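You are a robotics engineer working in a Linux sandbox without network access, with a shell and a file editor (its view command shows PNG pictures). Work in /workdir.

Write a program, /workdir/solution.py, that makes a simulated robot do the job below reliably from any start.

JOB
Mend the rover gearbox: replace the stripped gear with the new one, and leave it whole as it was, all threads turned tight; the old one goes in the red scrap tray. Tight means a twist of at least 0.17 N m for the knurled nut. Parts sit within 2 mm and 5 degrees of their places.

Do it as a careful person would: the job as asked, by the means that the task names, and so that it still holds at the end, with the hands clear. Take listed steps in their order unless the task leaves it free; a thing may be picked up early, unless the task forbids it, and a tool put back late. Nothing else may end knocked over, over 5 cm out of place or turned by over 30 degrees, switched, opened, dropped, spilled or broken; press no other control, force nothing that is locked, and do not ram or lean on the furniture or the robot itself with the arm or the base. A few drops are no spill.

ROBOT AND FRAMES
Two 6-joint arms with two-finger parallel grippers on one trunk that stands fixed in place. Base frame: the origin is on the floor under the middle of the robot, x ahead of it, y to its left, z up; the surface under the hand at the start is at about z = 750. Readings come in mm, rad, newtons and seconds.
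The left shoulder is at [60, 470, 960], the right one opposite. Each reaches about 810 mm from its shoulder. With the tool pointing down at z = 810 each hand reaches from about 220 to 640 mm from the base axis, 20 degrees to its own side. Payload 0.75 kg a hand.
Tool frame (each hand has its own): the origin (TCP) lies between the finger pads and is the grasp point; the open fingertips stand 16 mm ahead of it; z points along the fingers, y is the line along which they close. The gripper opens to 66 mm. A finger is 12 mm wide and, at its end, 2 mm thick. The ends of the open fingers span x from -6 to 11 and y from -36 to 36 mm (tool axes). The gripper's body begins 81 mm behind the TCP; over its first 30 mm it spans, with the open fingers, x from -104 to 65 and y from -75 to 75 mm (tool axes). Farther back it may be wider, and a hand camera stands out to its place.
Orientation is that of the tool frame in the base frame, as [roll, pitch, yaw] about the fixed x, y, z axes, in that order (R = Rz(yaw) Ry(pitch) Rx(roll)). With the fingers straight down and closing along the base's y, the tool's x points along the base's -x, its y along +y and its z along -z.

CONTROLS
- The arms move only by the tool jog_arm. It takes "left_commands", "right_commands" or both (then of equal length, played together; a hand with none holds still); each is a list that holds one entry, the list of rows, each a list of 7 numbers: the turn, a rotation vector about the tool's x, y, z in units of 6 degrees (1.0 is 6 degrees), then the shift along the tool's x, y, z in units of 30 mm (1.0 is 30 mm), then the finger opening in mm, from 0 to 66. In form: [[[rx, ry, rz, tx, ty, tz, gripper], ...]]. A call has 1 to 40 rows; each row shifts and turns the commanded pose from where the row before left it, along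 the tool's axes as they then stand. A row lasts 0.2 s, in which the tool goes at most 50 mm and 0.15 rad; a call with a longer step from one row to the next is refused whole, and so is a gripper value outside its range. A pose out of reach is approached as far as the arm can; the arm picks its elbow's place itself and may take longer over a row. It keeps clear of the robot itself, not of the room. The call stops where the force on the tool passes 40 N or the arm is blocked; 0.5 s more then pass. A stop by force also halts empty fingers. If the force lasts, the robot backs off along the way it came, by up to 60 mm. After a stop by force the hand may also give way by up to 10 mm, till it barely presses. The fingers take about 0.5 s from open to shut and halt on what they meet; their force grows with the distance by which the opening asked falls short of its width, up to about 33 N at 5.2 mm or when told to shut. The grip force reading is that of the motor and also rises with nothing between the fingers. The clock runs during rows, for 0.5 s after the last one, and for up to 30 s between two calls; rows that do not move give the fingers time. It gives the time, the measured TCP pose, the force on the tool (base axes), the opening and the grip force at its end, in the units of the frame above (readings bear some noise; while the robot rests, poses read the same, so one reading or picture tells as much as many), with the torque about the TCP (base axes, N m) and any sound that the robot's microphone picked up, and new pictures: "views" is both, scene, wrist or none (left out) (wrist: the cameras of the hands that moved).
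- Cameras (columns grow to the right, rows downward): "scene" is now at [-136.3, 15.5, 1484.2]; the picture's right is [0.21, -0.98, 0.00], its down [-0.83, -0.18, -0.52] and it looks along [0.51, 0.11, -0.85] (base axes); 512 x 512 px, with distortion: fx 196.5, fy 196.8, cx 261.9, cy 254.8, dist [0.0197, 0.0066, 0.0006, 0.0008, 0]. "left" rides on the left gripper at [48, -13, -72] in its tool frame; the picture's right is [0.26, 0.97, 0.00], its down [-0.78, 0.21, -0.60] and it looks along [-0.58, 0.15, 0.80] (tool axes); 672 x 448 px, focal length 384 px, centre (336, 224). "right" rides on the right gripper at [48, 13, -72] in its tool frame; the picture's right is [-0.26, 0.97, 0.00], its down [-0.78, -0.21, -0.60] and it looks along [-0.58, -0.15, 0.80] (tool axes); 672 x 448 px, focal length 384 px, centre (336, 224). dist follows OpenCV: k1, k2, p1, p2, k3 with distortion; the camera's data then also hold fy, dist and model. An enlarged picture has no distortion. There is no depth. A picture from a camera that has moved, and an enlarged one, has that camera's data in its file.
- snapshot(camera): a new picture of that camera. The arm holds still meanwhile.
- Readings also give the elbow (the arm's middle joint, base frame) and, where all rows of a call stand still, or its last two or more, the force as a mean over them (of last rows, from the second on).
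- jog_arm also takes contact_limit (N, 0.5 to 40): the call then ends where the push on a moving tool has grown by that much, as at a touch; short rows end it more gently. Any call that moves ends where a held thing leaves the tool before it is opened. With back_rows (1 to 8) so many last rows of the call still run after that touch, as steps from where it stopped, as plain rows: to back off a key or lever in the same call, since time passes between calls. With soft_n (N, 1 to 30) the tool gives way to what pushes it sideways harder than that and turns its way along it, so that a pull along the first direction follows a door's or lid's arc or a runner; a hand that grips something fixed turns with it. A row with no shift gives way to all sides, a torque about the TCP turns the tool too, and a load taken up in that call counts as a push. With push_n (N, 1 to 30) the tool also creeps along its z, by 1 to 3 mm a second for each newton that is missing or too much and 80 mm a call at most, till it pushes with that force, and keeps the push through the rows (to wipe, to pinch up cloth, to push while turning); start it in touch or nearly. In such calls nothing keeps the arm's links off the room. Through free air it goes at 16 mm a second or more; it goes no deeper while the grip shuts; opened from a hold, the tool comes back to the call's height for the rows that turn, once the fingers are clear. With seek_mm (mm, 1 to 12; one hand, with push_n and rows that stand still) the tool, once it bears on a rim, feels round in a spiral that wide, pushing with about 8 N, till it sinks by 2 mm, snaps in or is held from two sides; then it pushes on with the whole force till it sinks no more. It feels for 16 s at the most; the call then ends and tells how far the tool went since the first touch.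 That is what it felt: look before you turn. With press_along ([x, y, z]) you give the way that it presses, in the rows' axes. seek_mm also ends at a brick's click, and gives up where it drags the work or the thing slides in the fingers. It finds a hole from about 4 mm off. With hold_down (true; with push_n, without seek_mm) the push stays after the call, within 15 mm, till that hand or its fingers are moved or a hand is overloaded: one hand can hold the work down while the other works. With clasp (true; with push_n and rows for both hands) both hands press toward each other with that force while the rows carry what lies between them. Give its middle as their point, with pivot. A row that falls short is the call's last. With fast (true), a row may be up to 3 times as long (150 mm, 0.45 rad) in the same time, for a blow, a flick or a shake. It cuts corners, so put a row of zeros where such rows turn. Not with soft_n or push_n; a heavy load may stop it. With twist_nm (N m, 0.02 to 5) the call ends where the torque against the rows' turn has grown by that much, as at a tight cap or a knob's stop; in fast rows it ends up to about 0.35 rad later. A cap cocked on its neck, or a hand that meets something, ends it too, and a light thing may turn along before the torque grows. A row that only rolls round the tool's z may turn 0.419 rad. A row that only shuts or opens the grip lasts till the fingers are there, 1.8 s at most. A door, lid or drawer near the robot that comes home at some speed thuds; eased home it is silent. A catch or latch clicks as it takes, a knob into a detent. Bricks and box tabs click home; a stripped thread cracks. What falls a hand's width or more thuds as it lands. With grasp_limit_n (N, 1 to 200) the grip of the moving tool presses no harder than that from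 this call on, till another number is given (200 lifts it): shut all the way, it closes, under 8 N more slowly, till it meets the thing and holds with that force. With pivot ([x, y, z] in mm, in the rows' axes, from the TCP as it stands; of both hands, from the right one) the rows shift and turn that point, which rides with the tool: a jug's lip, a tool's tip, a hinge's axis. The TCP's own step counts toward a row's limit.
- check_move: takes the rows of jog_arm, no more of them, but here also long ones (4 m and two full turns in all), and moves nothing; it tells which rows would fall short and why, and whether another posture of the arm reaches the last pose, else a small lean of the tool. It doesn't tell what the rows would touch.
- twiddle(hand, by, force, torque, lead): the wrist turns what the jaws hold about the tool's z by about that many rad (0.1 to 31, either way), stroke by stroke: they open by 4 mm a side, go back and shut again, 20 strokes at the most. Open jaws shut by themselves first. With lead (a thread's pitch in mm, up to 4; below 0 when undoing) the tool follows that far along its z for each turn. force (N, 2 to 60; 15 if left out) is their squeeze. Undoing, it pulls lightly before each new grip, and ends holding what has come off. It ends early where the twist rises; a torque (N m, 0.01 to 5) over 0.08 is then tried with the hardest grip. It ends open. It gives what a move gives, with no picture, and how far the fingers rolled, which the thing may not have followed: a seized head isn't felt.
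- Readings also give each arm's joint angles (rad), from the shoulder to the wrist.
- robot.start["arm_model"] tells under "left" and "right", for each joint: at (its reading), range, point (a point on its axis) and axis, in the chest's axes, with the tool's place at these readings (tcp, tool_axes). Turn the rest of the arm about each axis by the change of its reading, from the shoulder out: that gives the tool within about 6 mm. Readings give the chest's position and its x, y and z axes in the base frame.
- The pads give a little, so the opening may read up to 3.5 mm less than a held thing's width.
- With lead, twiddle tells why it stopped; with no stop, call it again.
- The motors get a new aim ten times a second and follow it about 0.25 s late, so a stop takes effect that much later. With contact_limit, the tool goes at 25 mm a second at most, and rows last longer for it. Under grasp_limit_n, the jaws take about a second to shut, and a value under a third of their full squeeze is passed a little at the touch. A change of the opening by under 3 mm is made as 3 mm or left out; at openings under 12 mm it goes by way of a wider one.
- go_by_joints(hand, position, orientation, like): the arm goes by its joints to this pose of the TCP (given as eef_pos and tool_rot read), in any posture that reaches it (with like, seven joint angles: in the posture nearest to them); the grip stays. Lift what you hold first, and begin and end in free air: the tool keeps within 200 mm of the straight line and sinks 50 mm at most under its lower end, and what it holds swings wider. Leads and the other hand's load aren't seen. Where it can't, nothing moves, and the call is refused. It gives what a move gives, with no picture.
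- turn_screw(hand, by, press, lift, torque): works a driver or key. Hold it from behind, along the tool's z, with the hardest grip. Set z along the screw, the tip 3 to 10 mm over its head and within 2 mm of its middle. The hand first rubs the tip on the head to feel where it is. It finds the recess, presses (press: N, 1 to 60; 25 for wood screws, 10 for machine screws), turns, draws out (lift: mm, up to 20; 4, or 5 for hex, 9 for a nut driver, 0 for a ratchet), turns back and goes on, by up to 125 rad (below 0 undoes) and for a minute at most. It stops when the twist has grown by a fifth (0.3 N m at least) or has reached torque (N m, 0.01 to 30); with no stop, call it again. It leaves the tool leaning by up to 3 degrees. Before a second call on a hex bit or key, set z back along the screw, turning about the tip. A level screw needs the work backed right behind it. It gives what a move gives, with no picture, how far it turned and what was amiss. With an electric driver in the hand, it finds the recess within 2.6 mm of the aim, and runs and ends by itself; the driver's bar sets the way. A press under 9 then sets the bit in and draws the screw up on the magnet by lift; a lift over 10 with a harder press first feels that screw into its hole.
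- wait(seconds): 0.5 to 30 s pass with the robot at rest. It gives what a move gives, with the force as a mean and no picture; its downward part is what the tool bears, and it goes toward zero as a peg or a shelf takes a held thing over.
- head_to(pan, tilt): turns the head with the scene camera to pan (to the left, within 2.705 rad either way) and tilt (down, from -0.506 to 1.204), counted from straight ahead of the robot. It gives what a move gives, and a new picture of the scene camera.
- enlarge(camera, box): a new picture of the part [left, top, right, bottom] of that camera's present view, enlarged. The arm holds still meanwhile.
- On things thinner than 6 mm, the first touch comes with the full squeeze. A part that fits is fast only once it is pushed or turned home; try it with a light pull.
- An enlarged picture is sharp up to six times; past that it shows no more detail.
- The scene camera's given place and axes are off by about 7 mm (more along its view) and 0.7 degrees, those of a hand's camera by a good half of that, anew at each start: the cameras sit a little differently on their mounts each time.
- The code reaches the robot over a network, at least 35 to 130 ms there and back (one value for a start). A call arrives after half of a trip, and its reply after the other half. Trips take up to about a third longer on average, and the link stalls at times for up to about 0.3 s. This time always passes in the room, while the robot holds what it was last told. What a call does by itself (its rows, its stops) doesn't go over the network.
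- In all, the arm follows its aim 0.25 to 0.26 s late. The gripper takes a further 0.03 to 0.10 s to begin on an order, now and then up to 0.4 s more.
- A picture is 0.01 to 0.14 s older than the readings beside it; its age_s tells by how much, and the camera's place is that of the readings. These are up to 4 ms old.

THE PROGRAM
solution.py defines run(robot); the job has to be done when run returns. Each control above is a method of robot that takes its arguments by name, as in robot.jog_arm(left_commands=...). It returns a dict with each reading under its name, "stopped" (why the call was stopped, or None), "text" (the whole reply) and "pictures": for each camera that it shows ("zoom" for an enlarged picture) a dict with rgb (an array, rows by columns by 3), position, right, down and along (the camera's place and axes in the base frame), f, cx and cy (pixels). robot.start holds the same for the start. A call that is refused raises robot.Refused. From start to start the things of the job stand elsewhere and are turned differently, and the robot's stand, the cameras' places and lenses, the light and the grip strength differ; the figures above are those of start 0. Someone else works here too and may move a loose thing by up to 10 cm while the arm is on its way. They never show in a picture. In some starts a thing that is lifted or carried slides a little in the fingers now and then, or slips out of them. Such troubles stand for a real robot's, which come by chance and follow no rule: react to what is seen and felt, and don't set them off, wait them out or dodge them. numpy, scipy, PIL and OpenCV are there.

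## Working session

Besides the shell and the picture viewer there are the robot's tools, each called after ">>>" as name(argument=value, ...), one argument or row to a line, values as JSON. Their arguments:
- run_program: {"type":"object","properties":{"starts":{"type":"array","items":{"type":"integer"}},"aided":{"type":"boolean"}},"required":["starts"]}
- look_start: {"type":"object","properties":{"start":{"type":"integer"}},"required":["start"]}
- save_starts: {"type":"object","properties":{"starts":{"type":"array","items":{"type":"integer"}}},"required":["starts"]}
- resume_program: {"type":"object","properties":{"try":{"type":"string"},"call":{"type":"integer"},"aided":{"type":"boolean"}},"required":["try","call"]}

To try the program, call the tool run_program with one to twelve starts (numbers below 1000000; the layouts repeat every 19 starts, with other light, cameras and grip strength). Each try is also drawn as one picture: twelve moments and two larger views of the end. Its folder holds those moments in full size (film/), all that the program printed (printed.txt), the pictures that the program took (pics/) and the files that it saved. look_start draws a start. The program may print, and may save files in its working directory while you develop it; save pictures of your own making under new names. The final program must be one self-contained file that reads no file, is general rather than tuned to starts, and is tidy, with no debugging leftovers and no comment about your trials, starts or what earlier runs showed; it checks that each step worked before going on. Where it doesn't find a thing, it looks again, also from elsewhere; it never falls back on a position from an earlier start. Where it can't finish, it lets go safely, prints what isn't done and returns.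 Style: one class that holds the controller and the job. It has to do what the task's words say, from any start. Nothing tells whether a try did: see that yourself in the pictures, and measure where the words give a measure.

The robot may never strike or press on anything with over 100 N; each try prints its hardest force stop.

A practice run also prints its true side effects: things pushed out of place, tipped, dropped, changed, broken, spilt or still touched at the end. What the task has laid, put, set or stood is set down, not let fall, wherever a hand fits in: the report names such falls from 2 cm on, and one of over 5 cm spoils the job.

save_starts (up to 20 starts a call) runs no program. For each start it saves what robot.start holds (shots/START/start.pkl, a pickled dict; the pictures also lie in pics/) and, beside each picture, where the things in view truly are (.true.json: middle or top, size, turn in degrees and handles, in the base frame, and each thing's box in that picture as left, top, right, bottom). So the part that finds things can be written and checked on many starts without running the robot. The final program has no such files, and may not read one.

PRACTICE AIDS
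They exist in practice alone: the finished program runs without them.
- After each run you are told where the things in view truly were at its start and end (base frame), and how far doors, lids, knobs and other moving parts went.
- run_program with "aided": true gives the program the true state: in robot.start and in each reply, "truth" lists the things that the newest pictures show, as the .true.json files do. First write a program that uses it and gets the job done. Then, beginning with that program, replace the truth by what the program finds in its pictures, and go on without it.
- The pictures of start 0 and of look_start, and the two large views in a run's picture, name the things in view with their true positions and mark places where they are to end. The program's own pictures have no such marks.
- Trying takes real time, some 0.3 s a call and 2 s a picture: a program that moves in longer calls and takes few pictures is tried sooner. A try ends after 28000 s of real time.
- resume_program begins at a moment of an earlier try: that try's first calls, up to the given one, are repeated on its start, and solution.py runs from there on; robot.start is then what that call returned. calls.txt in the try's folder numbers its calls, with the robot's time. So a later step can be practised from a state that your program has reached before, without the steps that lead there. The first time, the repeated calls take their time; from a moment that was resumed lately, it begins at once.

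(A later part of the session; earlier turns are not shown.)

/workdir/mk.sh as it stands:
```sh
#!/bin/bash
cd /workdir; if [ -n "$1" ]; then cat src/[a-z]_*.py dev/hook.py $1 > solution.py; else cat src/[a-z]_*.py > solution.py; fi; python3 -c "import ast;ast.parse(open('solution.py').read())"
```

View /workdir/runs/045_start143/film.png

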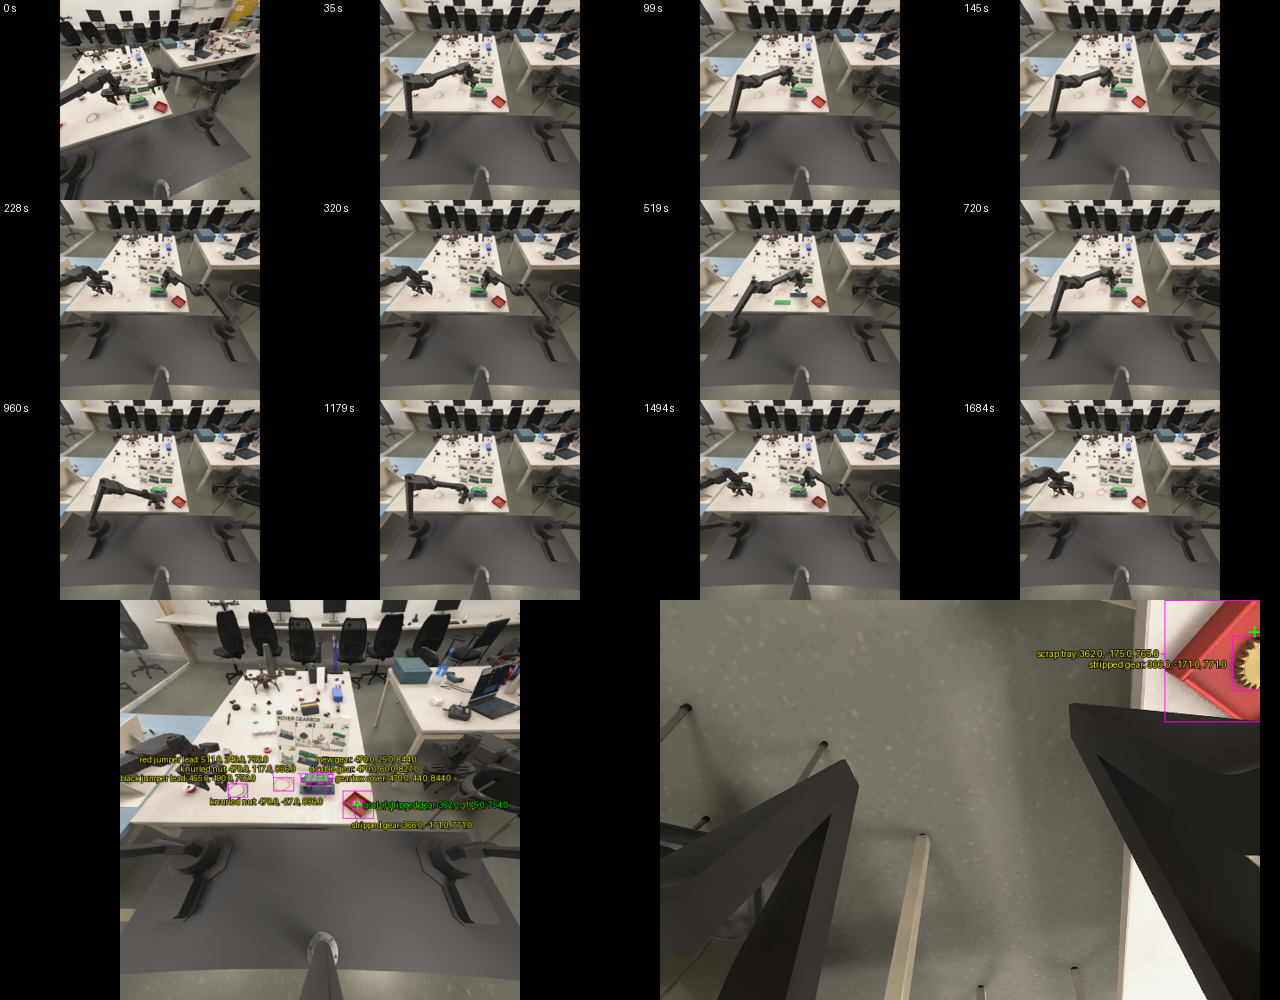

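```bash
cd /workdir; for s in 143 150 147; do tail -1 runs/045_start$s/calls.txt; done; ./mk.sh dev/e13.py
```

```text
654 1683.7 s jog_arm
518 1112.2 s jog_arm
570 1115.5 s jog_arm
```

>>> resume_program(
  try="045_start143",
  call=654,
  aided=true,
)

```text
start 143: the program ran to its end; ended at 1797 s after 103 calls; force stops 0; side effects: none; picture: runs/046_start143/film.png
truly, at the start (base frame, mm): double gear middle [470.0, 60.0, 827.0], turned -90.0 degrees; new gear middle [324.0, 51.0, 767.0], turned -65.0 degrees; gearbox cover middle [470.0, 45.0, 844.0], turned -90.0 degrees; knurled nut middle [470.0, 117.0, 856.0], turned -90.0 degrees; knurled nut middle [470.0, -27.0, 856.0], turned -90.0 degrees; stripped gear middle [472.0, 25.0, 844.0], turned -90.0 degrees; red scrap tray top [364.0, -172.0, 754.0], turned 45.0 degrees; scrap tray middle [364.0, -172.0, 765.0], turned 45.0 degrees; red jumper lead middle [511.0, 246.0, 752.0]
truly, at the end (base frame, mm): double gear middle [470.0, 60.0, 827.0], turned -90.0 degrees; new gear middle [470.0, 25.0, 844.0], turned -60.0 degrees; gearbox cover middle [470.0, 44.0, 844.0], turned -90.0 degrees; knurled nut middle [470.0, 117.0, 856.0], turned 62.0 degrees; knurled nut middle [470.0, -27.0, 856.0], turned -128.0 degrees; stripped gear middle [366.0, -171.0, 771.0], turned -98.0 degrees; red scrap tray top [362.0, -175.0, 754.0], turned 47.0 degrees; black jumper lead middle [455.0, 490.0, 752.0]; scrap tray middle [362.0, -175.0, 765.0], turned 47.0 degrees; red jumper lead middle [511.0, 246.0, 752.0]
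PROBE right nut [-127] 1 13 20 19 21 21 19 15 15 6 14 19 19 25 28 [-128] 30 33 31 36
PROBE left nut [62] 11 15 34
```

>>> resume_program(
  try="045_start150",
  call=518,
  aided=true,
)

```text
start 150: the program ran to its end; ended at 1203 s after 77 calls; force stops 0; side effects: none; picture: runs/047_start150/film.png
truly, at the start (base frame, mm): double gear middle [370.0, 10.0, 827.0], turned -90.0 degrees; new gear middle [231.0, 14.0, 767.0], turned 154.0 degrees; gearbox cover middle [370.0, -5.0, 844.0], turned -90.0 degrees; knurled nut middle [370.0, 67.0, 856.0], turned -90.0 degrees; knurled nut middle [370.0, -77.0, 856.0], turned -90.0 degrees; stripped gear middle [372.0, -25.0, 844.0], turned -90.0 degrees; red scrap tray top [361.0, -239.0, 754.0], turned -86.0 degrees; scrap tray middle [361.0, -239.0, 765.0], turned -86.0 degrees; red jumper lead middle [411.0, 197.0, 752.0]; leaflet middle [612.0, -30.0, 883.0], turned -91.0 degrees
truly, at the end (base frame, mm): double gear middle [370.0, 10.0, 827.0], turned -87.0 degrees; new gear middle [370.0, -24.0, 844.0], turned 44.0 degrees; gearbox cover middle [371.0, -5.0, 844.0], turned -90.0 degrees; knurled nut middle [370.0, 67.0, 856.0], turned 57.0 degrees; knurled nut middle [370.0, -77.0, 856.0], turned 152.0 degrees; stripped gear middle [365.0, -239.0, 771.0], turned -139.0 degrees; red scrap tray top [361.0, -239.0, 754.0], turned -86.0 degrees; black jumper lead middle [355.0, 440.0, 752.0]; scrap tray middle [361.0, -239.0, 765.0], turned -86.0 degrees; red jumper lead middle [411.0, 197.0, 752.0]
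PROBE right nut [153] -14 12 13 20 21 20 23 32 29 31 32 32 [152] 36
PROBE left nut [57] 7 14 34
```

```bash
cd /workdir; cp final_v3.py solution.py; cmp solution.py runs/045_start150/solution.py && echo "same as the tested program"
```

```text
same as the tested program
```

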